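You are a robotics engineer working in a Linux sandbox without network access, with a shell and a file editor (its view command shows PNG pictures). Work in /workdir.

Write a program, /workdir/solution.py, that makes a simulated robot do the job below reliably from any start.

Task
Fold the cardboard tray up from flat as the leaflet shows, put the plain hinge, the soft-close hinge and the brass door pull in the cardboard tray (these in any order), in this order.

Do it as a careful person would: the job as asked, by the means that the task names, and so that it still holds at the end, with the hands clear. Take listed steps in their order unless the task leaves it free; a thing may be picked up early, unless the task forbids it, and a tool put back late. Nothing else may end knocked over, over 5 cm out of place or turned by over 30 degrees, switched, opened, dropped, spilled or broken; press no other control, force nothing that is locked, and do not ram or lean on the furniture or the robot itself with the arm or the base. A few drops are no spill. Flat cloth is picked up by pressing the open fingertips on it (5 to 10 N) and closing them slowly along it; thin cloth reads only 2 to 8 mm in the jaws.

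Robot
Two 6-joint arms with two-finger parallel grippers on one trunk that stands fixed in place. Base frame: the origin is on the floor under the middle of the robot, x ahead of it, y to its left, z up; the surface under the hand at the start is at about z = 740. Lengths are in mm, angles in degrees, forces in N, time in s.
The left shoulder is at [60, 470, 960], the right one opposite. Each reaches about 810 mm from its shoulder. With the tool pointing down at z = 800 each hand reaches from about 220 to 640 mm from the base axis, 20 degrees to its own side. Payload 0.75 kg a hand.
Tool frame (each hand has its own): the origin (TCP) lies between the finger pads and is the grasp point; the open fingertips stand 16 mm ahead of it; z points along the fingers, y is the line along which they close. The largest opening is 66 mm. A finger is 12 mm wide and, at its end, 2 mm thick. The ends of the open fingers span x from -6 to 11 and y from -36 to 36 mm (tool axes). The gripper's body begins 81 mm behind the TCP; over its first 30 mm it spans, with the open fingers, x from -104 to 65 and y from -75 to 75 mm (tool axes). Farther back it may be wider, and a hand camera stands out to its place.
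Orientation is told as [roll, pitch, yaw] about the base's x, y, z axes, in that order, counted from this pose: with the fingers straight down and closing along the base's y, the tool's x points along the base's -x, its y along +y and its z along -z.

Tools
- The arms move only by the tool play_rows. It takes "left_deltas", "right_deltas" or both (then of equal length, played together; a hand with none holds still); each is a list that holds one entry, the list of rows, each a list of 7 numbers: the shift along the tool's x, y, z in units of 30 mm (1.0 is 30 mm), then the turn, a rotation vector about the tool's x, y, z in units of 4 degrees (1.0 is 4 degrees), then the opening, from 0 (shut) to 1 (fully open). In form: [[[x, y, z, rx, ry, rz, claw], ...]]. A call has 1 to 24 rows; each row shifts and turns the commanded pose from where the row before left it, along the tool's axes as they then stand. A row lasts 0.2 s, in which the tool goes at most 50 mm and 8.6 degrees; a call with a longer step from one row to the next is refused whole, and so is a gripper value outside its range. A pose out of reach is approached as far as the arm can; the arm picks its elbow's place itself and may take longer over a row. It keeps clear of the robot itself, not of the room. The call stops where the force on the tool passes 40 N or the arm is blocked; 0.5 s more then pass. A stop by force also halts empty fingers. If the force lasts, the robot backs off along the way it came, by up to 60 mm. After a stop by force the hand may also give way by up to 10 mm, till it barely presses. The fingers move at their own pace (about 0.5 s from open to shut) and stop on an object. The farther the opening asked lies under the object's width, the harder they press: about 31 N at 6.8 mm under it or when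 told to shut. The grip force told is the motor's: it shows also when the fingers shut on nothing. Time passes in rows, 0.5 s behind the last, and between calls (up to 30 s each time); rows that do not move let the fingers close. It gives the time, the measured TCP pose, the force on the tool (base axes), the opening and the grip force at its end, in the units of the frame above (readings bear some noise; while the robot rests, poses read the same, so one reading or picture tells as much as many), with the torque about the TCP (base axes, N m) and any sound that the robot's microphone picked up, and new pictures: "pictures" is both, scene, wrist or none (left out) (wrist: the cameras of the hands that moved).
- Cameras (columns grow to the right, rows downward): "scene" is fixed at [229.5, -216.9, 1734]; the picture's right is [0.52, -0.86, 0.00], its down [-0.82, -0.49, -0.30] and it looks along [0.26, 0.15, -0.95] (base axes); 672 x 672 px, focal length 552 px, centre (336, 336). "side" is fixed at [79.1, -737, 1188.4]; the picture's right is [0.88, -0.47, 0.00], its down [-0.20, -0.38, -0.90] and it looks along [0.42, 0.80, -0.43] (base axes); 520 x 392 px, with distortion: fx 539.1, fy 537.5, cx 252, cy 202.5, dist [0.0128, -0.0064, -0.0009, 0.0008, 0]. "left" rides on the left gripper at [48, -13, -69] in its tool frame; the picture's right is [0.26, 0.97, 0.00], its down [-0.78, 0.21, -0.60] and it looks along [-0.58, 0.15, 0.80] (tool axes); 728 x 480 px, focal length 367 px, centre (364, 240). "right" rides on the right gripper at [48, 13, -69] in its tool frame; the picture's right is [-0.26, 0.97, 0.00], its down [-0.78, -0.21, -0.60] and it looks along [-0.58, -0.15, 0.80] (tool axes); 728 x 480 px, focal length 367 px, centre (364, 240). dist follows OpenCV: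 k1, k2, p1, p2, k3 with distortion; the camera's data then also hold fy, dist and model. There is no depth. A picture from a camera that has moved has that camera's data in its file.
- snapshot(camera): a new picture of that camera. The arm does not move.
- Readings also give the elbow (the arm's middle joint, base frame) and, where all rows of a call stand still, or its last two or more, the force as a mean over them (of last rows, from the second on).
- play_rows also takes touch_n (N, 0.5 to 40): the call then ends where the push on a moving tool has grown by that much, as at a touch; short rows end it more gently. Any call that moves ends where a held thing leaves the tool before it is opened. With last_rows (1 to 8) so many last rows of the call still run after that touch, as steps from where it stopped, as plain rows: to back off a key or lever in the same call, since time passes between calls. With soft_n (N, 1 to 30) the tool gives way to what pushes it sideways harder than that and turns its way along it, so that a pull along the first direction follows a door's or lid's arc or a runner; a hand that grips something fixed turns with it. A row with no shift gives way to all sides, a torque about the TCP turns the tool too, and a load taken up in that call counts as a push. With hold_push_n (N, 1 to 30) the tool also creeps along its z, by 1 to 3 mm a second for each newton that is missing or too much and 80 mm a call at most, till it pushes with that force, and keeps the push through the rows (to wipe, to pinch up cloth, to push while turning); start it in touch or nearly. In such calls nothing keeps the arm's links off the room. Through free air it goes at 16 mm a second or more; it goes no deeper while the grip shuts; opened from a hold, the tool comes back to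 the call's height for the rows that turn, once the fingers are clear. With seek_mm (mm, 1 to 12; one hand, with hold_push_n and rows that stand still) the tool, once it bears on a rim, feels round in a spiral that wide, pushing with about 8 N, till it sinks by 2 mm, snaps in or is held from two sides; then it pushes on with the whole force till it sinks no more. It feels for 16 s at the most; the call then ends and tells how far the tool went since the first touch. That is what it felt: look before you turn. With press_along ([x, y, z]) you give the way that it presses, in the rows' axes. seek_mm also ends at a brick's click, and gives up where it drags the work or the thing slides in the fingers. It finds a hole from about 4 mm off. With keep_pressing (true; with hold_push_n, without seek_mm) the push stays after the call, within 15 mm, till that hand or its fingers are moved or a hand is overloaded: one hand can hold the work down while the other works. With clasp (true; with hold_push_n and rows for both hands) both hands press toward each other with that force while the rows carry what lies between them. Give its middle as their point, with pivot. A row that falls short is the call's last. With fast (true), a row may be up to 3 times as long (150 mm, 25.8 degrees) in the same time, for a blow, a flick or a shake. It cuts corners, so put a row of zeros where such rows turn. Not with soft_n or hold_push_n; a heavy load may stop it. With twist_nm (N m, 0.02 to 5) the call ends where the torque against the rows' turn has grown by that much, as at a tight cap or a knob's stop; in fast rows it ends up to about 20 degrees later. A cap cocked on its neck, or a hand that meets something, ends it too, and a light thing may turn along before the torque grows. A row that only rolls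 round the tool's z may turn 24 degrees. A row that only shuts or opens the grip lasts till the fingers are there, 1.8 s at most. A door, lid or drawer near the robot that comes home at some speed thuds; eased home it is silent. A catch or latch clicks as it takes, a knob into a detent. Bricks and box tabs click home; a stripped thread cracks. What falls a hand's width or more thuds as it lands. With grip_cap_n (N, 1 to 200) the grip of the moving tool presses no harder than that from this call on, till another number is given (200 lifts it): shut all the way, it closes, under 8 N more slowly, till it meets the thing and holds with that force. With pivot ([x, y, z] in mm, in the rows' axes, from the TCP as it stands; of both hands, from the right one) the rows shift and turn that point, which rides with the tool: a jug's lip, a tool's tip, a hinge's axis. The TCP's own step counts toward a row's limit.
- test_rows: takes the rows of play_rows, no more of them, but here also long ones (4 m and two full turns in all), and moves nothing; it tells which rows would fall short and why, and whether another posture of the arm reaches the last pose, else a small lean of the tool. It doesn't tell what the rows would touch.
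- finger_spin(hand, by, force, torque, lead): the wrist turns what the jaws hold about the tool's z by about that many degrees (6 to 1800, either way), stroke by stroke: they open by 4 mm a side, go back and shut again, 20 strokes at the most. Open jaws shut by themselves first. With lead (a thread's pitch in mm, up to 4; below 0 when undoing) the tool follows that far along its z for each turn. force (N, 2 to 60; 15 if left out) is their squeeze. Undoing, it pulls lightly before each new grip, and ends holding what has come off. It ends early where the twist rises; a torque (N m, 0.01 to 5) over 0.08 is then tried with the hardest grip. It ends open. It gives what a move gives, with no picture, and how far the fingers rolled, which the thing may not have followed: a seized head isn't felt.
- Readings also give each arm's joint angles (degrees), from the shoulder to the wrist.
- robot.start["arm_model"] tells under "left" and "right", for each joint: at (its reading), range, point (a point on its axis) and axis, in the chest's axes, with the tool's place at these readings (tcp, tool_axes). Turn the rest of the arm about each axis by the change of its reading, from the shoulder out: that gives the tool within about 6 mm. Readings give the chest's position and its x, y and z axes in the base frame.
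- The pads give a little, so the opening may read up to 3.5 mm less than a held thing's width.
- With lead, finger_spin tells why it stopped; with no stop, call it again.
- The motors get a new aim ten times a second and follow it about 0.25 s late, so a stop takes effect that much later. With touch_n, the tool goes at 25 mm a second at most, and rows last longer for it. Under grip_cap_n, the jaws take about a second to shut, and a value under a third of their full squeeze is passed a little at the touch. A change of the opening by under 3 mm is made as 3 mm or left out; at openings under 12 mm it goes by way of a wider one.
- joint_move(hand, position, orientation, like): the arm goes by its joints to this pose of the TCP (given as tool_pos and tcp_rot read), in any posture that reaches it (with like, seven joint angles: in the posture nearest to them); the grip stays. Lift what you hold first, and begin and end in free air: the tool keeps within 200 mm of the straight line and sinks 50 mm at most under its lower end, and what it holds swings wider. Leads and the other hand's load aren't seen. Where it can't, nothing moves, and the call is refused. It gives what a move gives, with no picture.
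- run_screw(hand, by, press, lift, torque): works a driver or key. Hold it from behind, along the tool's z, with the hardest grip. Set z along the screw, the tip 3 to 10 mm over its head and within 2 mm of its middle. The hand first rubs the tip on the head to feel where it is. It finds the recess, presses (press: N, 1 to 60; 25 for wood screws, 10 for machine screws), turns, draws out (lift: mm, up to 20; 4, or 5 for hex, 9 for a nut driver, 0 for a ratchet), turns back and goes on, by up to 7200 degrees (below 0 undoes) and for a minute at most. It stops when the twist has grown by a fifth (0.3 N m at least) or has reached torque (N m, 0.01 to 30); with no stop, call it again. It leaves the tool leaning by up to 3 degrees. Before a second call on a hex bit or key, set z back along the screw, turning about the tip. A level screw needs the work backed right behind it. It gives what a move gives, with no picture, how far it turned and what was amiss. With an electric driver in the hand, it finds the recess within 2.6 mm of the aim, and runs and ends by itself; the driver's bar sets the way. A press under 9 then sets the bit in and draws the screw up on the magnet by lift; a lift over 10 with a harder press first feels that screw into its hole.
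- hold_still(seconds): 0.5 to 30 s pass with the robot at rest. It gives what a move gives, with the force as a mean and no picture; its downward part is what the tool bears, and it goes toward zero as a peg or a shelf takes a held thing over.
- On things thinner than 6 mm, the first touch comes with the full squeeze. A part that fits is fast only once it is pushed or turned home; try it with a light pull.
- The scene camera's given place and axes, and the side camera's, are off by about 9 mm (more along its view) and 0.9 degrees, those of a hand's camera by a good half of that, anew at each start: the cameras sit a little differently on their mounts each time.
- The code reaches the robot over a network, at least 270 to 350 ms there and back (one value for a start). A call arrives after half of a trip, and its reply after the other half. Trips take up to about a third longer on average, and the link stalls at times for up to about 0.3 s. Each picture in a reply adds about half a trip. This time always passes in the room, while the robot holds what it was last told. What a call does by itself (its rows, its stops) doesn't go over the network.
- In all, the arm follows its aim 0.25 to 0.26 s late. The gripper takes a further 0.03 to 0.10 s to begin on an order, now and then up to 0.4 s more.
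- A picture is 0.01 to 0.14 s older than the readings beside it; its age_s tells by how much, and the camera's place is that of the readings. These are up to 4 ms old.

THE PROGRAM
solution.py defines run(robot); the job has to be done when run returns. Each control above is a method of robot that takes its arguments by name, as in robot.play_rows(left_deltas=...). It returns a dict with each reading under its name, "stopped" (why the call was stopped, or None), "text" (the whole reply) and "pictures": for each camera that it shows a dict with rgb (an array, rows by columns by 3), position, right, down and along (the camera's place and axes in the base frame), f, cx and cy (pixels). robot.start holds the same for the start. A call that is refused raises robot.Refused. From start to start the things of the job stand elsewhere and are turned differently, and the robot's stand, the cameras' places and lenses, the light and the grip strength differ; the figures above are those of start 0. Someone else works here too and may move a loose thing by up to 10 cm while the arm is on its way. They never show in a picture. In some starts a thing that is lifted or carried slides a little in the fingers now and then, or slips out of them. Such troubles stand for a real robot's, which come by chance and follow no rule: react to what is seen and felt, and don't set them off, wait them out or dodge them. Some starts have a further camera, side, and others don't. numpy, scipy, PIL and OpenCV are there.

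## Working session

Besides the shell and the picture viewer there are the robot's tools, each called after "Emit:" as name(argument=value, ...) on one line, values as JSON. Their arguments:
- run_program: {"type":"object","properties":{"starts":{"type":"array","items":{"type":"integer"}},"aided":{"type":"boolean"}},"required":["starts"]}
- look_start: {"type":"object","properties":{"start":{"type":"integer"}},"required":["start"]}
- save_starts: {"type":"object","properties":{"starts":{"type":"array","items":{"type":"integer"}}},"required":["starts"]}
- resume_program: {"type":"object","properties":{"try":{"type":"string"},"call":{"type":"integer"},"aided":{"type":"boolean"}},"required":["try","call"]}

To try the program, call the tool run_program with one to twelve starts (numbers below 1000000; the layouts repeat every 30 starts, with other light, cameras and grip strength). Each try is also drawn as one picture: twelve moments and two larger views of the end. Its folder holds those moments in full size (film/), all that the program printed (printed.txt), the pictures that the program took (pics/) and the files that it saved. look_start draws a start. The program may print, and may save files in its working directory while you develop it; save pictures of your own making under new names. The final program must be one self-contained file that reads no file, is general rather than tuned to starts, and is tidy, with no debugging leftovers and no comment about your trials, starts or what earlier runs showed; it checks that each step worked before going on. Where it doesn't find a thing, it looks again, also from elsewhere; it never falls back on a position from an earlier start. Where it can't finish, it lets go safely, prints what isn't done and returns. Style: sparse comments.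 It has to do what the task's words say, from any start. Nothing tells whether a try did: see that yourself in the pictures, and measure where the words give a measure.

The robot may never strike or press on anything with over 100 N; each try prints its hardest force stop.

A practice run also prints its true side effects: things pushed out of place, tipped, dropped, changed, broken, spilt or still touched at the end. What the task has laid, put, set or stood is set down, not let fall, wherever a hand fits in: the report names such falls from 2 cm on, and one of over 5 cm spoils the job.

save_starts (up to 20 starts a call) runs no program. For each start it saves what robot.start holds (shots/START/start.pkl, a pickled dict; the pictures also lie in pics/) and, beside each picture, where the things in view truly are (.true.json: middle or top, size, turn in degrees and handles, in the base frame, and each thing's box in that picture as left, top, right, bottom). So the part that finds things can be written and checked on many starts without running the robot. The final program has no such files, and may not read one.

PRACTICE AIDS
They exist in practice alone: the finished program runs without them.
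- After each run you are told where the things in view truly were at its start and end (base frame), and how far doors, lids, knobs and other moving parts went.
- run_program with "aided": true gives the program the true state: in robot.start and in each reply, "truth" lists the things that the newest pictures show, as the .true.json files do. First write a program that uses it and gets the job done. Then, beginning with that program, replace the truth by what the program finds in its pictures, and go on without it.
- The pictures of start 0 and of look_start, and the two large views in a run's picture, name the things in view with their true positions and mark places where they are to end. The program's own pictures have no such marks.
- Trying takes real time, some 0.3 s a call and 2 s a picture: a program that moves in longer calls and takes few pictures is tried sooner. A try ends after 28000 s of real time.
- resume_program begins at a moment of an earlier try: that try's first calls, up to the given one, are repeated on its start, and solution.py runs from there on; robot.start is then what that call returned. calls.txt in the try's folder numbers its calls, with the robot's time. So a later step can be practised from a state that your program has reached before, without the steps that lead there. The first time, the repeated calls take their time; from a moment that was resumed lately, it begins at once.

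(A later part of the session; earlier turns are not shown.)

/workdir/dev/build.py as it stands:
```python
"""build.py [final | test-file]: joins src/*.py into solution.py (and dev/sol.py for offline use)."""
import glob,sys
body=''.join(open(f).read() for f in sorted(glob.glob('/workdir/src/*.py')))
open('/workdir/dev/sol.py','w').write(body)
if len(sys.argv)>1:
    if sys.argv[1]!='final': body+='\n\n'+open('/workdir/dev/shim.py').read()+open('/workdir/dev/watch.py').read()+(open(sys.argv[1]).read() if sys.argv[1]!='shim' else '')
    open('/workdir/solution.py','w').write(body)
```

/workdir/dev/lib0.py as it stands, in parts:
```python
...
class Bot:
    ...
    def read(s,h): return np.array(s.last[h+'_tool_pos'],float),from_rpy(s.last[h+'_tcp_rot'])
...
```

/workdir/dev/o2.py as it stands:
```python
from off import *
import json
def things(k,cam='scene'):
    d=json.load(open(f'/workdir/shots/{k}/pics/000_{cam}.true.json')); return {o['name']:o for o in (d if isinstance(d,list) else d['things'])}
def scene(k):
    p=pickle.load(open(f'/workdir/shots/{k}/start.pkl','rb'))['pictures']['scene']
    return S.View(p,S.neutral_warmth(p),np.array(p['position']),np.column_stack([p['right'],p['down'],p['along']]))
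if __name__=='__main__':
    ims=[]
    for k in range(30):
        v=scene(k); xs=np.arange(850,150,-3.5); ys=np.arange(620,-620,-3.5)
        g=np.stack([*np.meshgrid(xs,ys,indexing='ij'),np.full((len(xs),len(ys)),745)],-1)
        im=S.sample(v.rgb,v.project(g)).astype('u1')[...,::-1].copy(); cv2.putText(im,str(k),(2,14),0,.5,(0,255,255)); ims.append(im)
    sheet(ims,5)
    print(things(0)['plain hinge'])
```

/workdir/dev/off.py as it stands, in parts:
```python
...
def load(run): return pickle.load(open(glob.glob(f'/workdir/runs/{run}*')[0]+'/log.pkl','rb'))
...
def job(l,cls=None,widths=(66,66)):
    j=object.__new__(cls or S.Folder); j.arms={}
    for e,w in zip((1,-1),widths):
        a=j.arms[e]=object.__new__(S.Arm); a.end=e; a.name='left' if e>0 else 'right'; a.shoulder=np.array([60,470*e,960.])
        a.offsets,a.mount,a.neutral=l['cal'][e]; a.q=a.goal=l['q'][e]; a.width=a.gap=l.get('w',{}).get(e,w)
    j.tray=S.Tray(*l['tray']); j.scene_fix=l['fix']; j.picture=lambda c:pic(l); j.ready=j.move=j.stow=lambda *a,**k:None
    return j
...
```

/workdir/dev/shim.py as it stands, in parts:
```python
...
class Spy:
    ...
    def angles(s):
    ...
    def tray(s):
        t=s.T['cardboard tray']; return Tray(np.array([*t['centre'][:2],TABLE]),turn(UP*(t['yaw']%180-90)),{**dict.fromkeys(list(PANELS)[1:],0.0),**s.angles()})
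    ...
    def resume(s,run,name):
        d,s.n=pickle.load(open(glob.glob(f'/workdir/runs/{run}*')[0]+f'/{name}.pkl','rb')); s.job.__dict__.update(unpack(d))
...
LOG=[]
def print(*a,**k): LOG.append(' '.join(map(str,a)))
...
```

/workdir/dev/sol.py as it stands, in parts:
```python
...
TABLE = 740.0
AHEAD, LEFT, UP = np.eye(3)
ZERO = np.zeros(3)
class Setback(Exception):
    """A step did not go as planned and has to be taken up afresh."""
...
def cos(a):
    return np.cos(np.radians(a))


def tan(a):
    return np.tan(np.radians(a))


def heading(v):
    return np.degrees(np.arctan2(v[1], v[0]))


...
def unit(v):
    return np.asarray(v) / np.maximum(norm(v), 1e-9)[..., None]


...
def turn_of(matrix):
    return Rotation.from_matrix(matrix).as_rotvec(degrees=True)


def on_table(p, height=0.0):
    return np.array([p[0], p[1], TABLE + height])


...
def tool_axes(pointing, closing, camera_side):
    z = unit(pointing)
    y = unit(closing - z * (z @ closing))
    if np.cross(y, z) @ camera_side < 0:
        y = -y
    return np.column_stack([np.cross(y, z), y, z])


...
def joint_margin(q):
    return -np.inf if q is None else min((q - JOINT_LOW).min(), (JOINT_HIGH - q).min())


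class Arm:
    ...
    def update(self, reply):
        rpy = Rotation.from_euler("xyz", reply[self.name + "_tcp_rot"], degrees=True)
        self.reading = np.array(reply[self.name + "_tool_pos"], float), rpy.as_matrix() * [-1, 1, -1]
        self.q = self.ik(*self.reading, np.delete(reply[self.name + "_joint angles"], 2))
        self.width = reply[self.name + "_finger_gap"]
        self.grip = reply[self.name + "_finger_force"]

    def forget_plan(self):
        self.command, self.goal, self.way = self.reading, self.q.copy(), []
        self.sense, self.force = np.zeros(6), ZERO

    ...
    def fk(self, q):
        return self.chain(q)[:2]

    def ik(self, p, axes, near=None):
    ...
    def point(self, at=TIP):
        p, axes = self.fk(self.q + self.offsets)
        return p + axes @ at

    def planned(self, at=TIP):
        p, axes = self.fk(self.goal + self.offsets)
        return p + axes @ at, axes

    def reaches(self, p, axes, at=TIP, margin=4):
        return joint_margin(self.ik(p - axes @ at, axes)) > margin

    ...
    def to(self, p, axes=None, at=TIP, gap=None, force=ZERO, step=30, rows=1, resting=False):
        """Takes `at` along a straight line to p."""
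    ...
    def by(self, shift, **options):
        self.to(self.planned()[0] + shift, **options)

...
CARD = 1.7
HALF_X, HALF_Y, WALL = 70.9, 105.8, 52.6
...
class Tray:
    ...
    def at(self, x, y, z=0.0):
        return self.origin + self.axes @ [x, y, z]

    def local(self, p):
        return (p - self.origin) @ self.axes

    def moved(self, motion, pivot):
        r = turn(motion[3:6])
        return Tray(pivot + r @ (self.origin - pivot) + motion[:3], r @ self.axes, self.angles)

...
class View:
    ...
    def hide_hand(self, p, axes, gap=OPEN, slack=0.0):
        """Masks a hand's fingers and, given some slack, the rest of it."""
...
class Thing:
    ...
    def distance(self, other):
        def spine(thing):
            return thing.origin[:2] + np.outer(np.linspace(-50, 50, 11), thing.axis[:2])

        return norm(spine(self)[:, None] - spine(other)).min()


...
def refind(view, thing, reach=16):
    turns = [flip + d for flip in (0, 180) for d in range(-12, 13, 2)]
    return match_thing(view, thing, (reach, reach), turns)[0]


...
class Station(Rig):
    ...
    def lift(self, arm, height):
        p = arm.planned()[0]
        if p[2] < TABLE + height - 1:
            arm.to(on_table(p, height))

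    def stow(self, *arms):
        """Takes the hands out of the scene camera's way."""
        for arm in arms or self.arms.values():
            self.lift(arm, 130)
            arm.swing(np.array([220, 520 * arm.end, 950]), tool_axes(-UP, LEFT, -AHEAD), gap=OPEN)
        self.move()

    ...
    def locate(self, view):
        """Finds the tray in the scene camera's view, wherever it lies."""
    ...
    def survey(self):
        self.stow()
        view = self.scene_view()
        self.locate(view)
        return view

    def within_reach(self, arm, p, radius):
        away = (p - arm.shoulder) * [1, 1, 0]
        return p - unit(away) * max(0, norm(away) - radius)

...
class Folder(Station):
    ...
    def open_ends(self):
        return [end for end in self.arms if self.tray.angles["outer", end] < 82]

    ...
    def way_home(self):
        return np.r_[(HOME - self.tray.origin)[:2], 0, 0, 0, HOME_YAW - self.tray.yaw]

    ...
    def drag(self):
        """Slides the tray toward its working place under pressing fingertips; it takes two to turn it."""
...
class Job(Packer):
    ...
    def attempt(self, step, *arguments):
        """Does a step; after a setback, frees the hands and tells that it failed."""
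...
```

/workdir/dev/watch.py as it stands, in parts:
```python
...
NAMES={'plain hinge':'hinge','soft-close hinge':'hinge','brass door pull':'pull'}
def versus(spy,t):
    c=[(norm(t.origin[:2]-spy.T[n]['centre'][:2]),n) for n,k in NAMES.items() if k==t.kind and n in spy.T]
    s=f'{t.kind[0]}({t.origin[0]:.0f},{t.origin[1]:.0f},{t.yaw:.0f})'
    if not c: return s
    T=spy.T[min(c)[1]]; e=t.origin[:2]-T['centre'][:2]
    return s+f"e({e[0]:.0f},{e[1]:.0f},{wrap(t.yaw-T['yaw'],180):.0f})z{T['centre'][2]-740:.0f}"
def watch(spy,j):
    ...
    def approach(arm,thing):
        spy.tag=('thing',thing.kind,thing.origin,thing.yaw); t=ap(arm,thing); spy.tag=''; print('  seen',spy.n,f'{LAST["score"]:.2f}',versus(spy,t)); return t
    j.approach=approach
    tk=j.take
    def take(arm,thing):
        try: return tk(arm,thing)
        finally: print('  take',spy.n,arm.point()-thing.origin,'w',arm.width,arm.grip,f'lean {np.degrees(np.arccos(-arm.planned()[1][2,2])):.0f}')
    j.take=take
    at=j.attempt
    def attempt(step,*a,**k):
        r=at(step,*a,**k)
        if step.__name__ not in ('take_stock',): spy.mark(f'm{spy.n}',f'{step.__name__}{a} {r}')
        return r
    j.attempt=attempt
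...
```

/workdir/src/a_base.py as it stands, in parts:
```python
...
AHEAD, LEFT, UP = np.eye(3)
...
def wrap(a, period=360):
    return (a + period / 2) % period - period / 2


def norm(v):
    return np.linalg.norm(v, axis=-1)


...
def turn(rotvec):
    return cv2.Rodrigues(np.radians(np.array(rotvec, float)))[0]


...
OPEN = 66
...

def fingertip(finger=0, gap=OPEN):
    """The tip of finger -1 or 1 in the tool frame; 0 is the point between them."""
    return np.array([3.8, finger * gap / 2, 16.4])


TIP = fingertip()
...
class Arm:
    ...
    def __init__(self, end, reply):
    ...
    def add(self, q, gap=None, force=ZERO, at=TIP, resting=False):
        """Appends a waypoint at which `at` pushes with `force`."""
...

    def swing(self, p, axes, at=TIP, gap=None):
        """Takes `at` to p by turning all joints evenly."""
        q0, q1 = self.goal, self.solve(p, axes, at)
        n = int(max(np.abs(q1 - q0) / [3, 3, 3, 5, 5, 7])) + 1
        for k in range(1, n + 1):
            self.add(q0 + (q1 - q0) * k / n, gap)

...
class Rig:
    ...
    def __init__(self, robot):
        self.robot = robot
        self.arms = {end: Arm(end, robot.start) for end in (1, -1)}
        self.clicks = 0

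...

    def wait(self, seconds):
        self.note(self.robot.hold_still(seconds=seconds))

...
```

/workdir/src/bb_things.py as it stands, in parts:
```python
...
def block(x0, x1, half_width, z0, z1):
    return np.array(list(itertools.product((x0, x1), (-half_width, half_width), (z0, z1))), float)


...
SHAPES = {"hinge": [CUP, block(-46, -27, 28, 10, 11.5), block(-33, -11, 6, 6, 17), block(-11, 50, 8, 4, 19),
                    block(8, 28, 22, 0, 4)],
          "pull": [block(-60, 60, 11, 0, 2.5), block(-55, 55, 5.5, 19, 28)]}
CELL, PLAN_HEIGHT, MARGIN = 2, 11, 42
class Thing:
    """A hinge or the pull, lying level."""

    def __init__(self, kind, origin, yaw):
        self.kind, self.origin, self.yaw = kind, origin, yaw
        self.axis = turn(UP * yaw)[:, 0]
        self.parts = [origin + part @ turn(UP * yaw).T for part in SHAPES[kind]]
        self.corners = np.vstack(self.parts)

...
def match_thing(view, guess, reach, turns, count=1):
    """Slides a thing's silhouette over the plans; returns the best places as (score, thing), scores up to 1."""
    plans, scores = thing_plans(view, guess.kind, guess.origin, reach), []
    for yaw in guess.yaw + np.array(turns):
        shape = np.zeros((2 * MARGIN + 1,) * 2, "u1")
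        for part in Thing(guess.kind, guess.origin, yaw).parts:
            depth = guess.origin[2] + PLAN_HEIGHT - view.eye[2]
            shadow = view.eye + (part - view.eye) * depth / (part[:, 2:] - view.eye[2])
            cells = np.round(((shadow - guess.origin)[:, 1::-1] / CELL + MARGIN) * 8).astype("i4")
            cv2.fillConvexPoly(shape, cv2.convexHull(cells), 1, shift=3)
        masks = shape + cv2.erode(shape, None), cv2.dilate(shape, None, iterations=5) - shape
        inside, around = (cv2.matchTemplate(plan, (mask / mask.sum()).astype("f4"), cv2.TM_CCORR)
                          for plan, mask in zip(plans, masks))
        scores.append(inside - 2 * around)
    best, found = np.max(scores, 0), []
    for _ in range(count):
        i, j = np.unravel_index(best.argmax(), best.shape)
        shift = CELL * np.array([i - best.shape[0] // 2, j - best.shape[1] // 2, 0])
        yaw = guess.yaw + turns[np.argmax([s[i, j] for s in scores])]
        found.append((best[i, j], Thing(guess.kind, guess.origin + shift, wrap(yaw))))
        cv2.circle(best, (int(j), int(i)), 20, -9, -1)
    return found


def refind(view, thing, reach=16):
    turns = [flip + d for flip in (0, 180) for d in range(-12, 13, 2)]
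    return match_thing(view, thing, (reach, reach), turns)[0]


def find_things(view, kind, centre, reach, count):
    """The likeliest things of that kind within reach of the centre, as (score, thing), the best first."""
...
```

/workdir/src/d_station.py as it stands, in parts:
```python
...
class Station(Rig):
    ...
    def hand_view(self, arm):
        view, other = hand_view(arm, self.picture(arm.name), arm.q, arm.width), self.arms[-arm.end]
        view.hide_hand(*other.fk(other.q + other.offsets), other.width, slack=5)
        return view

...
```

View /workdir/dev/a.png

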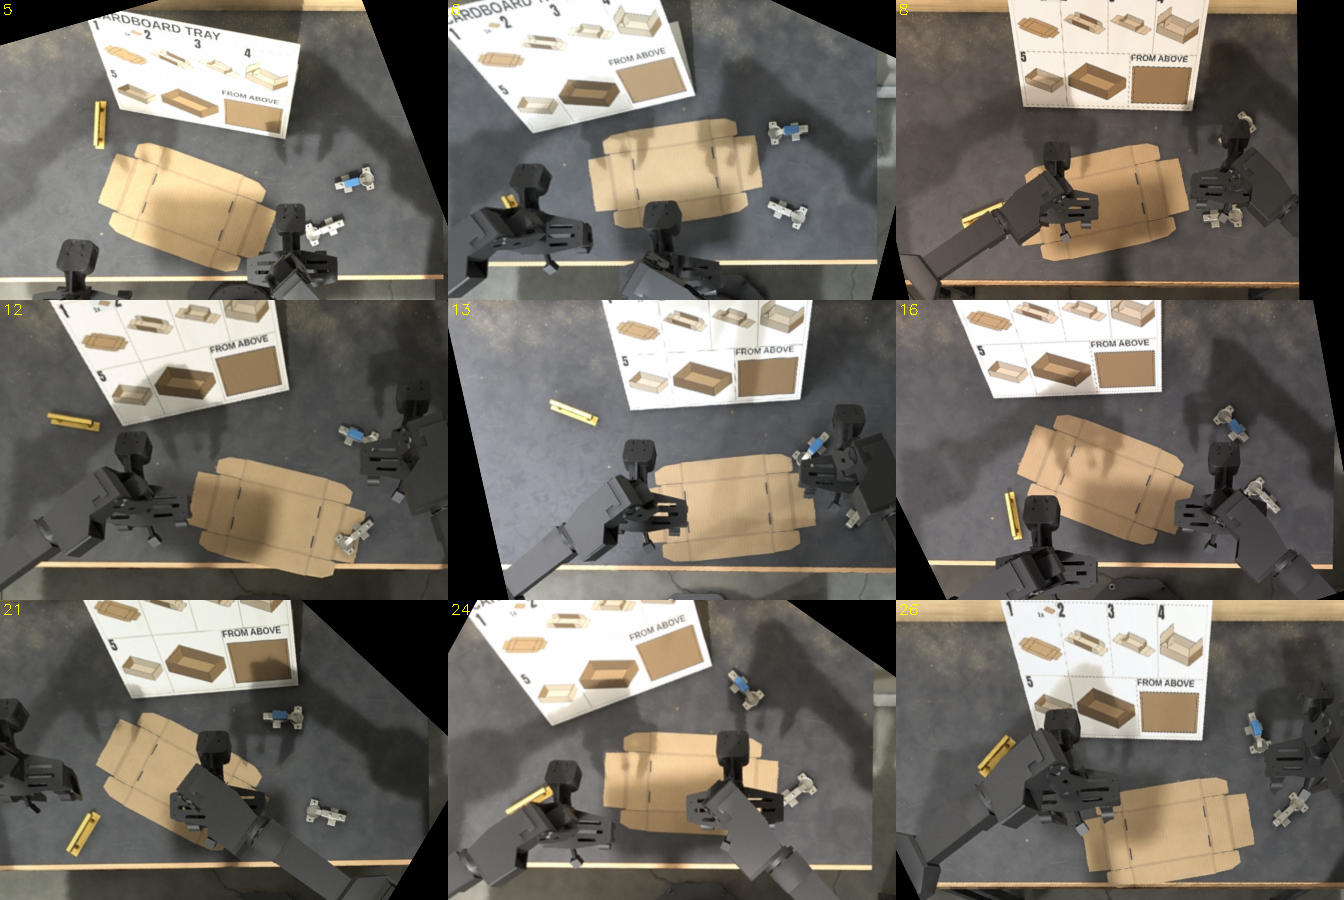

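```bash
cd /workdir/dev; cat > x5.py <<'E'
def test(spy):
    j=spy.job=Job(spy); watch(spy,j)
    spy.resume('057_start21','m319')
    for a in j.arms.values(): a.update(spy.start); a.forget_plan(); a.gap=a.width if a.width>3 else 0
    mv=j.move
    def move(**k):
        a=j.arms[1]; b=a.bias.copy(); mv(**k)
        print('mv',spy.n,a.q.round(),a.goal-a.q,a.sense.round(),b,a.point()-a.planned()[0])
    j.move=move
    j.attempt(j.pack,'pull')
    builtins.print('\n'.join(LOG)); LOG.clear()
E
python3 build.py x5.py
```

```text
(no output)
```

Emit:
resume_program(try="057_start21", call=319, aided=true)

```text
start 21: the program ran to its end; ended at 901 s after 12 calls; force stops 0; side effects: none; picture: runs/058_start21/film.png
truly, at the start (base frame, mm): cardboard tray middle [496.0, 96.0, 741.0], turned -119.0 degrees; plain hinge middle [406.0, -265.0, 750.0], turned -105.0 degrees; cardboard tray inside top [499.0, 94.0, 742.0], turned -119.0 degrees; soft-close hinge middle [649.0, -162.0, 754.0], turned 89.0 degrees; brass door pull middle [368.0, 345.0, 754.0], turned -32.0 degrees; cardboard tray right inner wall middle [405.0, -69.0, 741.0], turned to 0.0 degrees (shut 90.0, open 0.0); cardboard tray right wall top middle [418.0, -44.0, 741.0], turned to 0.0 degrees (shut 90.0, open 0.0); cardboard tray front wall middle [411.0, 143.0, 741.0], turned to 0.0 degrees (shut 90.0, open 0.0); cardboard tray left front ear middle [478.0, 260.0, 741.0], turned to 0.0 degrees (shut 90.0, open 0.0); cardboard tray right front ear middle [347.0, 24.0, 741.0], turned to 0.0 degrees (shut 90.0, open 0.0); cardboard tray right outer wall middle [432.0, -20.0, 741.0], turned to 0.0 degrees (shut 90.0, open 0.0); cardboard tray left outer wall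 middle [560.0, 211.0, 741.0], turned to 0.0 degrees (shut 90.0, open 0.0); cardboard tray right back ear middle [514.0, -69.0, 741.0], turned to 0.0 degrees (shut 90.0, open 0.0); cardboard tray left wall top middle [573.0, 236.0, 741.0], turned to 0.0 degrees (shut 90.0, open 0.0); cardboard tray left inner wall middle [587.0, 261.0, 741.0], turned to 0.0 degrees (shut 90.0, open 0.0); cardboard tray left back ear middle [645.0, 168.0, 741.0], turned to 0.0 degrees (shut 90.0, open 0.0)
truly, at the end (base frame, mm): cardboard tray middle [398.0, 1.0, 741.0], turned -101.0 degrees; plain hinge middle [386.0, -48.0, 752.0], turned 168.0 degrees; cardboard tray inside top [402.0, 0.0, 742.0], turned -101.0 degrees; soft-close hinge middle [401.0, 50.0, 756.0], turned -12.0 degrees; brass door pull middle [390.0, 1.0, 756.0], turned -11.0 degrees
truly, parts that move: cardboard tray right inner wall turns from 90 (shut) to 0 (open) degrees: 0 at the start, 0 to 137.8 on the way, 93.1 at the end; cardboard tray right wall top turns from 90 (shut) to 0 (open) degrees: 0 at the start, 0 to 87.5 on the way, 86.1 at the end; cardboard tray front wall turns from 90 (shut) to 0 (open) degrees: 0 at the start, 0 to 147.5 on the way, 89.3 at the end; cardboard tray left front ear turns from 90 (shut) to 0 (open) degrees: 0 at the start, -24.3 to 157.7 on the way, 89.6 at the end; cardboard tray right front ear turns from 90 (shut) to 0 (open) degrees: 0 at the start, -23.6 to 157.6 on the way, 89.6 at the end; cardboard tray right outer wall turns from 90 (shut) to 0 (open) degrees: 0 at the start, -0.1 to 90.5 on the way, 89.5 at the end; cardboard tray left outer wall turns from 90 (shut) to 0 (open) degrees: 0 at the start, -0.1 to 90.5 on the way, 89.5 at the end; cardboard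 tray right back ear turns from 90 (shut) to 0 (open) degrees: 0 at the start, -16.7 to 155.5 on the way, 89.6 at the end
mv 320 [ 16.   8. 127.  -4.  44. -17.] [-2.2 -0.6  1.9  2.3 -1.2 -2. ] [ 1.  1.  1. -1. -1. -1.] [ 2.   0.4 -1.8 -1.6  0.8  1.9] [ 6.9 -7.4  3.9]
  seen 321 0.92 p(380,392,-32)e(-1,0,0)z14
mv 322 [ 16.  22. 124.  -4.  34. -16.] [-1.5 -0.3  1.   2.2 -0.5 -2.3] [ 1.  1.  1. -1. -1.  1.] [ 1.3  0.  -1.1 -0.9  0.1  1.2] [ 4.1 -5.1  1. ]
mv 323 [ 16.  22. 124.  -3.  34. -16.] [-1.4 -0.4  1.   2.2 -0.3 -2.2] [ 1.  1.  1. -1. -1.  1.] [ 1.3  0.  -1.1 -0.9  0.1  1.2] [ 4.6 -4.9  0.5]
  take 323 [ 4.6 -4.9 10.5] w 11.2 30.4 lean 0
mv 324 [28. 32. 96. -2. 52. 16.] [-0.5 -0.4  0.4  0.9 -0.2 -0.6] [ 1.  1. -1. -1.  1.  1.] [ 0.6 -0.2 -0.4 -0.2 -0.2  0.5] [ 0.2 -1.7 -1.5]
locate 325 s0.94 [396.7   1.9] -11.6 e[-1.3  0.9]
mv 326 [55. 56. 43. -2. 81. 42.] [-0.2 -0.3 -0.7  0.3  0.4  0.1] [ 1.  1. -1. -1.  1.  1.] [ 0.2 -0.5 -0.1  0.4 -0.3  0. ] [-2.3  1.4 -6.9]
mv 327 [55. 62. 44. -2. 74. 43.] [-0.2 -0.4  1.3  0.3 -1.  -0.3] [ 1.  1.  1. -1. -1.  1.] [ 0.  -0.8 -0.6  0.7 -0.   0.1] [-0.3 -1.9  1.9]
mv 328 [55. 56. 39. -2. 85. 43.] [-0.2 -1.2  0.9  0.3 -0.4 -0.3] [ 1. -1. -1. -1.  1.  1.] [ 0.  -0.8 -0.6  0.7 -0.   0.1] [-0.9 -0.3 -7.2]
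mv 330 [-15. -36. 139.  -1.  75. -16.] [-1.   2.1 -0.1 -0.4  0.2 -0.9] [-1. -1.  1. -1. -1. -1.] [-0.1 -1.5  0.1  0.9 -0.3 -0.1] [ 1.5 -4.2  5.5]
locate 331 s0.93 [396.7   1.8] -11.6 e[-1.3  0.8]
  stock 331 h(386,-46,168)e(0,2,0)z12 h(402,54,-10)e(1,4,2)z16 p(390,2,170)e(0,1,1)z16
== m331 pack('pull',) True
```

```bash
cd /workdir/dev; python3 - <<'E'
import pickle,glob,numpy as np,re
np.set_printoptions(precision=1,suppress=True,linewidth=200)
for run in ('057_start21','057_start13','057_start15'):
    print(run)
    for f in sorted(glob.glob(f'/workdir/runs/{run}/m*.pkl'),key=lambda f:int(re.search(r'm(\d+)\.pkl',f)[1]))[:16]:
        d,n=pickle.load(open(f,'rb'))
        print(n,*[d['arms'][e][2]['bias'] for e in (1,-1)])
E
grep -h STOP /workdir/runs/057*/log.txt | cut -c1-70
```

```text
057_start21
40 [ 0.6  1.  -1.  -0.7  0.5  0.5] [ 0.2  0.4 -0.8 -1.1  0.2  0.3]
69 [-0.   0.4 -0.5 -0.3  0.1  0.1] [-0.1  0.2 -0.4 -0.6  0.1  0.1]
96 [ 0.  -0.4  0.4  0.1 -0.3 -0.3] [-0.1 -0.6  0.5  0.  -0.5 -0.2]
126 [-0.  -0.6  0.1  0.1 -0.3 -0.2] [ 0.  -0.6  0.4 -0.3 -0.1  0.1]
138 [-0.  -0.1 -0.3  0.3  0.3 -0.3] [-0.2 -0.7  0.8 -0.1 -0.6 -0.4]
150 [-0.  -0.8  0.3  0.  -0.3 -0.2] [ 0.  -0.7  0.7 -0.4 -0.4 -0. ]
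176 [ 0.1 -0.9  0.4  0.  -0.1  0. ] [ 0.  -0.6  0.4 -0.3 -0.1  0.2]
202 [-0.1 -1.   0.5  0.2 -0.4 -0.1] [-0.  -0.8  0.9 -0.3 -0.6 -0.2]
239 [-0.1 -0.4  0.1 -0.1  0.  -0.3] [-0.1 -0.1 -0.4 -0.1  0.3  0.2]
283 [ 0.3 -0.5 -0.2 -0.1  0.3  0. ] [-0.1 -0.1  0.  -0.1 -0.1 -0.2]
297 [ 1.4  0.6 -1.6 -1.3  0.6  1.2] [ 0.6  0.3 -0.2 -0.6  0.1  0.5]
307 [ 1.7  0.5 -1.8 -1.5  0.7  1.5] [ 0.8 -0.1  0.  -1.3  0.   1.3]
319 [ 2.   0.4 -1.8 -1.6  0.8  1.9] [ 0.7 -0.1 -0.3 -0.4  0.   0.7]
353 [ 1.3  0.7 -1.4 -1.3  0.7  1.3] [ 1.1  0.  -0.4 -1.   0.5  1.3]
354 [ 1.3  0.7 -1.4 -1.3  0.7  1.3] [ 1.1  0.  -0.4 -1.   0.5  1.3]
379 [-0.3 -0.  -0.2  0.2  0.1 -0.1] [-0.3  0.5  0.   0.4 -0.1 -0.2]
057_start13
40 [ 1.2  0.7 -1.3 -1.3  0.3  1.4] [ 0.2  0.8 -0.5 -0.5  0.4  0.1]
61 [ 1.3  0.1 -0.4 -1.4  0.3  1.3] [-0.4  0.  -0.4 -0.   0.2 -0.7]
88 [ 0.2  0.1 -0.3 -0.6  0.1  0.5] [ 0.1 -0.9  0.5  0.9 -0.2 -0.9]
118 [ 0.2 -0.2 -0.4 -0.6  0.3  0.3] [ 0.2 -0.8  0.4  0.1 -0.  -0.1]
130 [ 0.2  0.  -0.5 -0.6  0.4  0.4] [ 0.2 -0.8  0.4  0.5 -0.1 -0.5]
142 [ 0.1 -0.2 -0.3 -0.6  0.1  0.4] [ 0.3 -0.7  0.4  0.1 -0.   0. ]
168 [-0.  -0.1 -0.6 -0.4  0.5  0.1] [ 0.3 -0.7  0.2  0.3  0.1 -0.2]
194 [ 0.  -0.2 -0.4 -0.6  0.3  0.3] [ 0.2 -0.8  0.6  0.5 -0.2 -0.4]
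231 [ 0.  -0.4  0.  -0.2  0.  -0. ] [ 0.  -0.  -0.4 -0.1  0.4  0. ]
268 [ 0.3 -0.1 -0.5  0.1  0.2  0.1] [ 0.  -0.1 -0.1 -0.1  0.1  0.1]
282 [ 1.5  0.9 -1.1 -1.   0.6  1.4] [ 0.7  0.1 -0.3 -0.4  0.4  0.8]
294 [ 1.7  0.9 -1.3 -1.1  0.5  1.5] [ 0.7  0.  -0.3 -0.4  0.4  0.7]
305 [ 0.9  0.1 -0.5 -1.2  0.3  1.3] [ 1.3  0.4 -0.6 -1.   0.7  1.4]
317 [ 0.6  0.  -0.7 -0.8  0.7  0.7] [ 1.6  0.7 -0.8 -1.3  0.8  2.1]
325 [ 1.1  0.5 -0.7 -1.   0.5  1.5] [ 1.   0.5 -0.7 -1.   0.6  1.4]
057_start15
39 [ 0.9  0.7 -0.9 -0.8  0.6  1. ] [ 0.8  0.8 -0.8 -1.2  0.   0.8]
42 [ 0.7  0.  -0.5 -0.9  0.4  1. ] [ 1.1  0.2 -0.7 -1.2  0.1  1.2]
45 [ 0.1  0.2  0.1 -0.2  0.4  0.6] [ 0.4 -0.2 -0.2 -1.   0.1  0.5]
48 [ 0.1  0.1 -0.3 -0.1  0.3  0.1] [ 0.2  0.5 -0.2 -0.4  0.   0.5]
103 [-0.1 -0.4 -0.4  0.1 -0.1  0. ] [ 0.4  0.1 -0.4 -0.   0.2  0.3]
130 [ 0.1 -1.1 -0.1  0.  -0.3  0.2] [ 0.3 -0.9 -0.4  0.2  0.   0.2]
160 [ 0.1 -1.5 -0.  -0.  -0.4 -0.1] [ 0.1 -0.7 -0.5  0.3 -0.  -0.3]
172 [ 0.1 -1.2 -0.3  0.  -0.1 -0.1] [-0.1 -0.9 -0.1  0.5 -0.3 -0.4]
184 [ 0.2 -1.3 -0.3  0.1 -0.3  0.1] [-0.  -0.7 -0.4  0.5  0.1 -0.3]
210 [ 0.3 -1.2 -0.4  0.1 -0.1  0.4] [-0.  -0.9 -0.1  0.4 -0.2 -0.5]
236 [ 0.3 -1.2 -0.2  0.1 -0.4  0.3] [-0.1 -0.9 -0.2  0.4 -0.2 -0.6]
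273 [-0.1 -0.2 -0.3 -0.1  0.3  0.1] [ 0.1 -0.2 -0.2 -0.   0.1  0.1]
310 [ 0.1 -0.3 -0.  -0.  -0.1 -0. ] [ 0.   0.1 -0.7 -0.3  0.7  0.3]
340 [ 1.2  0.8 -1.2 -1.   0.4  1.3] [ 1.3  0.3 -1.3 -1.2  1.3  1.7]
352 [ 1.2  1.  -1.3 -1.1  0.3  1.3] [ 0.6 -0.2 -0.2 -0.4  0.5  0.6]
364 [ 0.4 -0.2 -0.4 -0.5  0.3  0.7] [ 1.3  0.5 -0.9 -1.1  1.2  1.3]
  STOP 216 stopped in row 24 (left hand): the held thing left the tool
  STOP 218 stopped in row 4 (left hand): the held thing left the tool;
  STOP 219 stopped in row 1 (left hand): the held thing left the tool;
  STOP 254 stopped in row 2 (right hand): the held thing left the tool
  STOP 258 stopped in row 24 (left hand): the held thing left the tool
  STOP 259 stopped in row 3 (left hand): the held thing left the tool;
  STOP 296 stopped in row 2 (right hand): the held thing left the tool
  STOP 224 stopped in row 24 (left hand): the held thing left the tool
  STOP 225 stopped in row 3 (left hand): the held thing left the tool;
  STOP 261 stopped in row 24 (right hand): the held thing left the too
  STOP 268 stopped in row 4 (right hand): the held thing left the tool
  STOP 223 stopped in row 24 (left hand): the held thing left the tool
  STOP 224 stopped in row 3 (left hand): the held thing left the tool;
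  STOP 261 stopped in row 2 (right hand): the held thing left the tool
  STOP 262 stopped in row 1 (right hand): the held thing left the tool
  STOP 269 stopped in row 1 (right hand): the held thing left the tool
```

```bash
cd /workdir; cp -r src dev/src_057; python3 - <<'E'
import re
def sub(f,a,b):
    s=open(f).read(); assert s.count(a)==1,(f,a,s.count(a)); open(f,'w').write(s.replace(a,b))
f='src/a_base.py'
sub(f,'''    def swing(self, p, axes, at=TIP, gap=None):''','''    def aim_anew(self):
        miss = self.goal - self.q
        self.bias += miss
        self.sense = np.where(np.abs(miss) > 0.1, np.sign(miss), self.sense)
        self.add(self.goal)

    def swing(self, p, axes, at=TIP, gap=None):''')
sub(f,'''    def wait(self, seconds):''','''    def arrive(self, arm, **options):
        """Plays a move that ends in free air, and corrects it until the hand is there."""
        self.move(learn=False, **options)
        for _ in range(3):
            if 1.5 < norm(arm.point() - arm.planned()[0]) < 15:
                arm.aim_anew()
                self.move(learn=False, **options)

    def wait(self, seconds):''')
f='src/d_station.py'
sub(f,'''gap=OPEN)
        self.move()

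    def scene_view''','''gap=OPEN)
        self.move(learn=False)

    def scene_view''')
f='src/bb_things.py'
sub(f,'''          "pull": [block(-60, 60, 11, 0, 2.5), block(-55, 55, 5.5, 19, 28)]}''','''          "pull": [block(-60, 60, 11, 0, 2.5), block(-55, 55, 5.5, 19, 28)],
          "tipped pull": [block(-60, 60, 2.5, 0, 22) - 11 * LEFT, block(-55, 55, 5.5, 0, 11) + 10 * LEFT]}''')
sub(f,'''    def __init__(self, kind, origin, yaw):
        self.kind, self.origin, self.yaw = kind, origin, yaw
        self.axis = turn(UP * yaw)[:, 0]
        self.parts = [origin + part @ turn(UP * yaw).T for part in SHAPES[kind]]
''','''    def __init__(self, shape, origin, yaw):
        self.shape, self.kind, self.origin, self.yaw = shape, shape.split()[-1], origin, yaw
        self.axis = turn(UP * yaw)[:, 0]
        self.half_width = np.vstack(SHAPES[shape])[:, 1].max()
        self.parts = [origin + part @ turn(UP * yaw).T for part in SHAPES[shape]]
''')
sub(f,'for part in Thing(guess.kind, guess.origin, yaw).parts','for part in Thing(guess.shape, guess.origin, yaw).parts')
sub(f,'found.append((best[i, j], Thing(guess.kind, guess.origin + shift, wrap(yaw))))','found.append((best[i, j], Thing(guess.shape, guess.origin + shift, wrap(yaw))))')
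sub(f,'''    turns = [flip + d for flip in (0, 180) for d in range(-12, 13, 2)]
    return match_thing(view, thing, (reach, reach), turns)[0]''','''    turns = [flip + d for flip in (0, 180) for d in range(-12, 13, 2)]
    guesses = [Thing(shape, thing.origin, thing.yaw) for shape in SHAPES if shape.endswith(thing.kind)]
    return max((match_thing(view, guess, (reach, reach), turns)[0] for guess in guesses), key=lambda f: f[0])''')
E
cd dev; python3 build.py; cat > o13.py <<'E'
from off import *
L=load('057_start21'); ims=[]
for l in L:
    if l['n'] in (331,334,338,353,356):
        j=job(l,S.Job); v=j.scene_view() if l['cam']=='scene' else j.hand_view(j.arms[1 if l['cam']=='left' else -1])
        c,r=(np.array([520,0,740.]),(290,540)) if l['cam']=='scene' else (np.array([420,0,740.]),(160,200))
        print(l['n'],l['cam'],[(round(float(s),2),t.shape,t.origin[:2],t.yaw) for s,t in S.find_things(v,'pull',c,r,4)], l['T']['brass door pull'])
E
python3 o13.py; python3 - <<'E'
import sys; sys.path.insert(0,'/workdir/dev')
from off import *
print([(l['n'],l['cam']) for l in load('057_start21') if 325<l['n']<360])
E
```

```text
331 scene [(0.39, 'pull', array([ 824., -184.]), 6.0), (0.31, 'pull', array([ 302., -144.]), -90.0), (0.28, 'pull', array([ 738., -144.]), -82.0)] {'name': 'brass door pull', 'centre': [392.0, -5.0, 750.0], 'size': [120.0, 22.0, 28.0], 'yaw': -6.0, 'tilt': 101, 'foot_top_z': [737.0, 764.0]}
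334 right [(0.75, 'tipped pull', array([390.,  -6.]), -6.0), (0.16, 'pull', array([368.,  88.]), 86.0)] {'name': 'brass door pull', 'centre': [392.0, -5.0, 750.0], 'size': [120.0, 22.0, 28.0], 'yaw': -6.0, 'tilt': 101, 'foot_top_z': [737.0, 764.0]}
338 right [(0.05, 'tipped pull', array([ 290., -216.]), -110.0), (0.03, 'pull', array([ 378., -112.]), -160.0)] {'name': 'brass door pull', 'centre': [392.0, -5.0, 750.0], 'size': [120.0, 22.0, 28.0], 'yaw': -6.0, 'tilt': 101, 'foot_top_z': [737.0, 764.0]}
356 scene [(0.38, 'pull', array([ 824., -184.]), 6.0), (0.31, 'pull', array([ 302., -144.]), -90.0), (0.28, 'pull', array([ 738., -144.]), -82.0)] {'name': 'brass door pull', 'centre': [392.0, -5.0, 750.0], 'size': [120.0, 22.0, 28.0], 'yaw': -6.0, 'tilt': 101, 'foot_top_z': [737.0, 764.0]}
[(331, 'scene'), (334, 'right'), (338, 'right'), (341, 'left'), (344, 'right'), (347, 'left'), (351, 'left'), (356, 'scene'), (359, 'right')]
```

```bash
cd /workdir; cat > src/f_pack.py <<'E'


# ---------------------------------------------------------------- handling the hinges and the pull

WANTED = ["pull", "hinge", "hinge"]
SLOTS = {"hinge": (-50, 50), "pull": (0,)}
GRIP_HEIGHT = {"hinge": 7, "pull": 10, "tipped pull": 3}
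HAND_BODY = np.vstack([block(-104, -55, 25, -125, -81), block(-60, 40, 75, -111, -81), block(30, 68, 35, -100, -60)])

# Leans of the hand along a thing and across it, the mildest first.
LEANS = sorted(itertools.product(range(-48, 49, 3), repeat=2), key=lambda lean: np.hypot(lean[0], 1.4 * lean[1]))


def clears_trunk(p, axes):
    body = p + (HAND_BODY - TIP) @ axes.T
    return ((body[:, 0] > 205) | (body[:, 2] > 855)).all()


def missing(things):
    return list((collections.Counter(WANTED) - collections.Counter(t.kind for t in things)).elements())


class Packer(Folder):
    """Finds the loose things, keeps them out of the folding's way and lays them in the tray."""

    def __init__(self, robot):
        super().__init__(robot)
        self.things, self.phantoms, self.laid = [], [], []
        self.taken = None

    def inside(self, thing):
        within = np.abs(self.tray.local(thing.corners)[:, :2]) < [HALF_X + 5, HALF_Y]
        return within.all() and not self.open_ends()

    def packed(self, thing):
        """Whether it lies in the tray where it was set down, rather than where it fell."""
        spot = self.tray.local(thing.origin)
        return self.inside(thing) and any(kind == thing.kind and norm(spot - p) < 25 for kind, p in self.laid)

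    def lacking(self):
        return missing(filter(self.packed, self.things))

    def add_things(self, view, centre, reach):
        found = [f for kind in set(missing(self.things)) for f in find_things(view, kind, centre, reach, 8)]
        for score, thing in sorted(found, key=lambda f: -f[0]):
            if score > 0.5 and all(thing.distance(other) > 15 for other in self.things + self.phantoms):
                self.things.append(thing)

    def take_stock(self):
        """Finds the tray and the things; what the scene camera doesn't show, the hands' cameras look for."""
        self.things = []
        self.add_things(self.survey(), np.array([520, 0, TABLE]), (290, 540))
        for x, y in ((380, -60), (340, -360), (340, 360), (520, -320), (520, 320), (380, 60)):
            if missing(self.things):
                arm = self.arms[np.sign(y)]
                arm.swing(np.array([x - 60, y, TABLE + 230]), tool_axes(-UP, LEFT, -AHEAD), gap=OPEN)
                self.move()
                self.add_things(self.hand_view(arm), np.array([x + 40, y, TABLE]), (160, 200))
                self.stow(arm)

    def in_the_way(self, thing):
        """Whether it lies where the blank will slide, or where the hands fold it."""
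        motion = self.way_home()
        for k in np.linspace(0, 1, 6):
            x, y, _ = self.tray.moved(motion * k, self.tray.origin).local(thing.corners).T
            if ((np.abs(x) < 145) & (np.abs(y) < 235)).any():
                return True
        lane = -x * np.sign(y)
        return ((np.abs(x) < 175) & (np.abs(y) < 190) | (-50 < lane) & (lane < 200) & (np.abs(y) < 305)).any()

    def parking_place(self, thing):
        side = np.sign(thing.origin[1])
        places = [Thing(thing.shape, np.array([x, side * y, TABLE]), yaw) for x in range(380, 541, 20)
                  for y in range(350, 451, 20) for yaw in (thing.yaw, thing.yaw - wrap(thing.yaw, 180))]
        for place in sorted(places, key=lambda p: norm(p.origin - thing.origin) + abs(p.yaw - thing.yaw) / 2):
            roomy = Thing(place.shape, place.origin - LEFT * side * 15, place.yaw)
            if not self.in_the_way(roomy) and all(place.distance(t) > 75 for t in self.things if t is not thing):
                return place
        raise Setback(f"there is no room for the {thing.kind}")

    def slot(self, thing):
        """The tray's y at which a thing has room."""
        def room(y):
            place = Thing(thing.shape, self.tray.at(0, y), self.tray.yaw)
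            return min([2] + [place.distance(t) - place.half_width - t.half_width for t in others])

        others = [t for t in self.things if t is not thing and self.inside(t)]
        return max((*SLOTS[thing.kind], *range(-52, 53, 4)), key=room)

    def grasp(self, arm, thing):
        """Where and how the fingertips take a thing: as upright as the reach allows."""
        p, across = thing.origin + UP * GRIP_HEIGHT[thing.shape], np.cross(UP, thing.axis)
        for along, aside in LEANS:
            axes = tool_axes(thing.axis * tan(along) + across * tan(aside) - UP, across, (arm.shoulder - p) * [1, 1, 0])
            if clears_trunk(p, axes) and all(arm.reaches(p + UP * h, axes, margin=3) for h in (0, 45)):
                return p + UP * 8 * abs(axes[2, 1]), axes
        raise Setback(f"the {thing.kind} is out of reach")

    def approach(self, arm, thing):
        """Brings the hand over a thing and finds it in the hand's camera; returns it as seen there."""
        self.lift(arm, 130)
        for attempt in range(3):
            p, axes = self.grasp(arm, thing)
            over = p + UP * 65 + unit((arm.shoulder - p) * [1, 1, 0]) * 10 + axes[:, 0] * 18
            if attempt == 0:
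                arm.swing(over + UP * 45, axes, gap=OPEN)
            arm.to(over, axes)
            self.move()
            view = self.hand_view(arm)
            score, seen = refind(view, thing)
            if score < 0.5:
                score, seen = find_things(view, thing.kind, thing.origin, (120, 120), 3)[0]
            others = [t for t in self.things if t is not thing]
            if score < 0.4 or any(seen.distance(t) < 15 for t in others):
                self.phantoms.append(thing)
                raise Setback(f"there is no {thing.kind} at {thing.origin[:2].round()}")
            self.things, before, thing = others + [seen], thing, seen
            if norm(seen.origin - before.origin) < 15 and abs(wrap(seen.yaw - before.yaw, 180)) < 15:
                return seen
        raise Setback(f"the {thing.kind} does not lie still")

    def carry(self, arm, **options):
        self.move(carrying=True, **options)
        if arm.width < 5:
            raise Setback("the fingers hold nothing")

    def take(self, arm, thing):
        """Grips a thing; returns the tool's axes at which it hangs level."""
        p, axes = self.grasp(arm, thing)
        arm.to(p - axes[:, 2] * 32, axes, gap=50 if thing.shape == "tipped pull" or not self.inside(thing) else 34)
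        self.arrive(arm)
        arm.to(p, step=10)
        self.move(learn=False)
        if arm.point()[2] > p[2] + 9:
            raise Setback(f"the fingers came down on the {thing.kind}")
        arm.by(ZERO, gap=0, rows=4)
        self.taken = arm, p, axes
        self.carry(arm, learn=False)
        across = np.cross(UP, thing.axis)
        return tool_axes(axes[:, 2] - across * (axes[:, 2] @ across), across, axes[:, 0])

    def bring(self, arm, p, axes):
        """Carries what the hand holds to over p, no higher than the things and the tray's walls require."""
        def height(p):
            x, y, _ = np.abs(self.tray.local(p))
            return np.interp(max(x - HALF_X, y - HALF_Y), [80, 150], [90 if self.tray.angles["wall", 1] else 50, 50])

        start, axes0 = arm.planned()
        for k in np.linspace(0, 1, 7):
            point = start + (p - start) * k
            arm.to(on_table(point, height(point)), axes0 @ turn(turn_of(axes0.T @ axes) * k), step=25 if k else 12)
        self.carry(arm)

    def set_down(self, arm, p, axes):
        arm.to(p + UP * 58, axes, step=15)
        self.arrive(arm, carrying=True)
        arm.to(p + UP * 18, step=15)
        arm.to(p - UP, step=6)
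        self.carry(arm, learn=False)
        if arm.point()[2] > p[2] + 18:
            raise Setback("the thing in the hand does not come down")
        self.taken = None
        arm.by(ZERO, gap=arm.width + 13, rows=4)
        arm.to(p - axes[:, 2] * 30, step=10)
        self.lift(arm, 100)
        self.move()

    def leant_to_reach(self, arm, p, axes):
        sideways = np.cross(unit((p - arm.shoulder) * [1, 1, 0]), UP)
        for lean in range(0, 21, 2):
            if all(arm.reaches(p + UP * h, turn(sideways * lean) @ axes) for h in (0, 80)):
                return turn(sideways * lean) @ axes
        raise Setback(f"the {arm.name} hand cannot reach {p.round()}")

    def park(self, arm, thing):
        place = self.parking_place(thing)
        p = place.origin + UP * GRIP_HEIGHT[thing.shape]
        axes = self.leant_to_reach(arm, p, turn(UP * (place.yaw - thing.yaw)) @ self.take(arm, thing))
        self.bring(arm, p, axes)
        self.set_down(arm, p, axes)

    def lay_in(self, arm, thing):
        y, level = self.slot(thing), self.take(arm, thing)

        def pose(y):
            p = self.tray.at(0, y, CARD + GRIP_HEIGHT[thing.shape])
            return p, self.leant_to_reach(arm, p, turn(UP * (self.tray.yaw + 180 - heading(level[:, 0]))) @ level)

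        self.bring(arm, *pose(arm.end * 270))
        view = self.scene_view()
        view.hide_hand(*arm.fk(arm.q + arm.offsets), arm.width, slack=10)
        self.locate(view)
        self.bring(arm, *pose(y))
        self.hand_view(arm)
        self.set_down(arm, *pose(y))
        self.laid.append((thing.kind, y * LEFT))

    def hand_for(self, thing):
        return self.arms[1 if thing.origin[1] > 0 else -1]

    def make_room(self):
        """Moves things aside and slides the tray to its working place."""
        for _ in range(12):
            self.take_stock()
            hindrances = [t for t in self.things if self.in_the_way(t) and not self.inside(t)]
            if hindrances:
                arm = self.hand_for(hindrances[0])
                self.park(arm, self.approach(arm, hindrances[0]))
            elif norm(self.way_home()[:2]) > 10 or abs(self.way_home()[5]) > 3:
                self.drag()
            else:
                return
        raise Setback("the tray does not slide into place")

    def pack(self, kind):
        """Lays one thing in the tray; a far one is first brought nearer."""
        loose = [t for t in self.things if t.kind == kind and not self.packed(t)]
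        if not loose:
            self.phantoms = []
            raise Setback(f"no camera shows the {kind}")
        arm = self.hand_for(loose[0])
        thing = self.approach(arm, loose[0])
        upright = self.grasp(arm, thing)[1][2, 2] < -cos(12)
        (self.lay_in if upright else self.park)(arm, thing)
        self.take_stock()
E
cd dev; python3 build.py; cat > o14.py <<'E'
from o2 import *
import time
l=load('057_start21')[10]; j=job(l,S.Job)
for a in j.arms.values(): a.offsets=np.zeros(6)
for k in range(30):
    T=things(k); out=[]
    for n,kind in (('plain hinge','hinge'),('soft-close hinge','hinge'),('brass door pull','pull')):
        t=S.Thing(kind,S.on_table(T[n]['centre']),T[n]['yaw']); arm=j.hand_for(t); t0=time.time()
        try:
            p,ax=j.grasp(arm,t); lean=np.degrees(np.arccos(-ax[2,2]))
            over = p + S.UP * 65 + S.unit((arm.shoulder - p) * [1, 1, 0]) * 10 + ax[:, 0] * 18
            m=[S.joint_margin(arm.ik(x-ax@S.TIP,ax)) for x in (over,over+S.UP*45)]
            if lean>1 or min(m)<3: out.append(f'{n[0]}{t.origin[:2]} lean {lean:.0f} roll {np.degrees(np.arcsin(ax[2,1])):.0f} m{np.array(m)} {time.time()-t0:.2f}s')
        except S.Setback as e: out.append(f'{n} FAIL')
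    if out: print(k,*out)
# reach map
for y in range(-560,1,70):
    row=''
    for x in range(220,821,30):
        w=0
        for yaw in (0,45,90,135):
            t=S.Thing('hinge',np.array([x,y,740.]),yaw)
            try: w=max(w,np.degrees(np.arccos(-j.grasp(j.arms[-1],t)[1][2,2])))
            except S.Setback: w=99
        row+=f'{w:3.0f}'
    print(f'{y:5}',row)
E
python3 o14.py
```

```text
5 b[671. 287.] lean 13 roll -6 m[17.6 20.1] 0.00s
11 b[294. 345.] lean 4 roll -3 m[41.  44.1] 0.00s
13 b[669. 255.] lean 15 roll -15 m[13.3 15.1] 0.01s
15 b[248. 351.] lean 13 roll -9 m[36.9 40.2] 0.00s
16 s[ 634. -267.] lean 6 roll -0 m[17.9 20.4] 0.00s
17 p[ 258. -238.] lean 12 roll 0 m[51.5 54.3] 0.00s b[259. 342.] lean 13 roll -6 m[39.7 42.9] 0.00s
21 s[ 649. -162.] lean 23 roll -14 m[14.7 17.4] 0.02s
24 s[ 722. -201.] lean 40 roll -7 m[15.6 19.6] 0.04s
 -560  40 20  3  0  0  0  0  0  0  0  0  0  0  0  0  9 17 27 39 99 99
 -490  40 20  3  0  0  0  0  0  0  0  0  0  0  0  0  7 16 24 36 99 99
 -420  40 20  3  0  0  0  0  0  0  0  0  0  0  0  0  7 16 26 36 99 99
 -350  40 20  3  0  0  0  0  0  0  0  0  0  0  0  3  9 20 28 39 99 99
 -280  40 20  3  0  0  0  0  0  0  0  0  0  0  0  7 15 24 34 47 99 99
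 -210  40 20  9  0  0  0  0  0  0  0  0  0  0  7 13 22 31 45 99 99 99
 -140  40 20  9  0  0  0  0  0  0  0  0  3  9 15 24 32 44 99 99 99 99
  -70  40 20  9  0  0  0  0  0  0  0  7 13 20 28 36 51 99 99 99 99 99
    0  36 20  9  0  0  0  0  3  9 15 21 29 36 46 99 99 99 99 99 99 99
```

```bash
cd /workdir; python3 - <<'E'
def sub(f,a,b):
    s=open(f).read(); assert s.count(a)==1,(f,a,s.count(a)); open(f,'w').write(s.replace(a,b))
f='src/f_pack.py'
sub(f,'''            p, axes = self.grasp(arm, thing)
            over =''','''            p, axes = self.grasp(arm, Thing(thing.shape, self.within_reach(arm, thing.origin, 645), thing.yaw))
            over =''')
f='dev/watch.py'
sub(f,'''    at=j.attempt
''','''    sd=j.set_down
    def set_down(arm,p,axes):
        k=min(j.things,key=lambda t:norm(t.origin-j.taken[1])) if j.taken else None
        c=[(norm(arm.point()-np.array(spy.T[n]['centre'])),n) for n in NAMES if n in spy.T]
        T=spy.T[min(c)[1]]
        if min(c)[0]<60: print('  held',spy.n,min(c)[1][:5],(np.array(T['centre'])-arm.point())@arm.planned()[1],'tilt',T['tilt'],'w',arm.width)
        return sd(arm,p,axes)
    j.set_down=set_down
    at=j.attempt
''')
sub(f,"s=f'{t.kind[0]}(","s=f'{t.shape[0]}(")
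sub(f,"z{T['centre'][2]-740:.0f}\"","z{T['centre'][2]-740:.0f}\"+(f\"t{T['tilt']}\" if T['tilt']>3 else '')")
E
cd dev; python3 build.py shim
```

```text
(no output)
```

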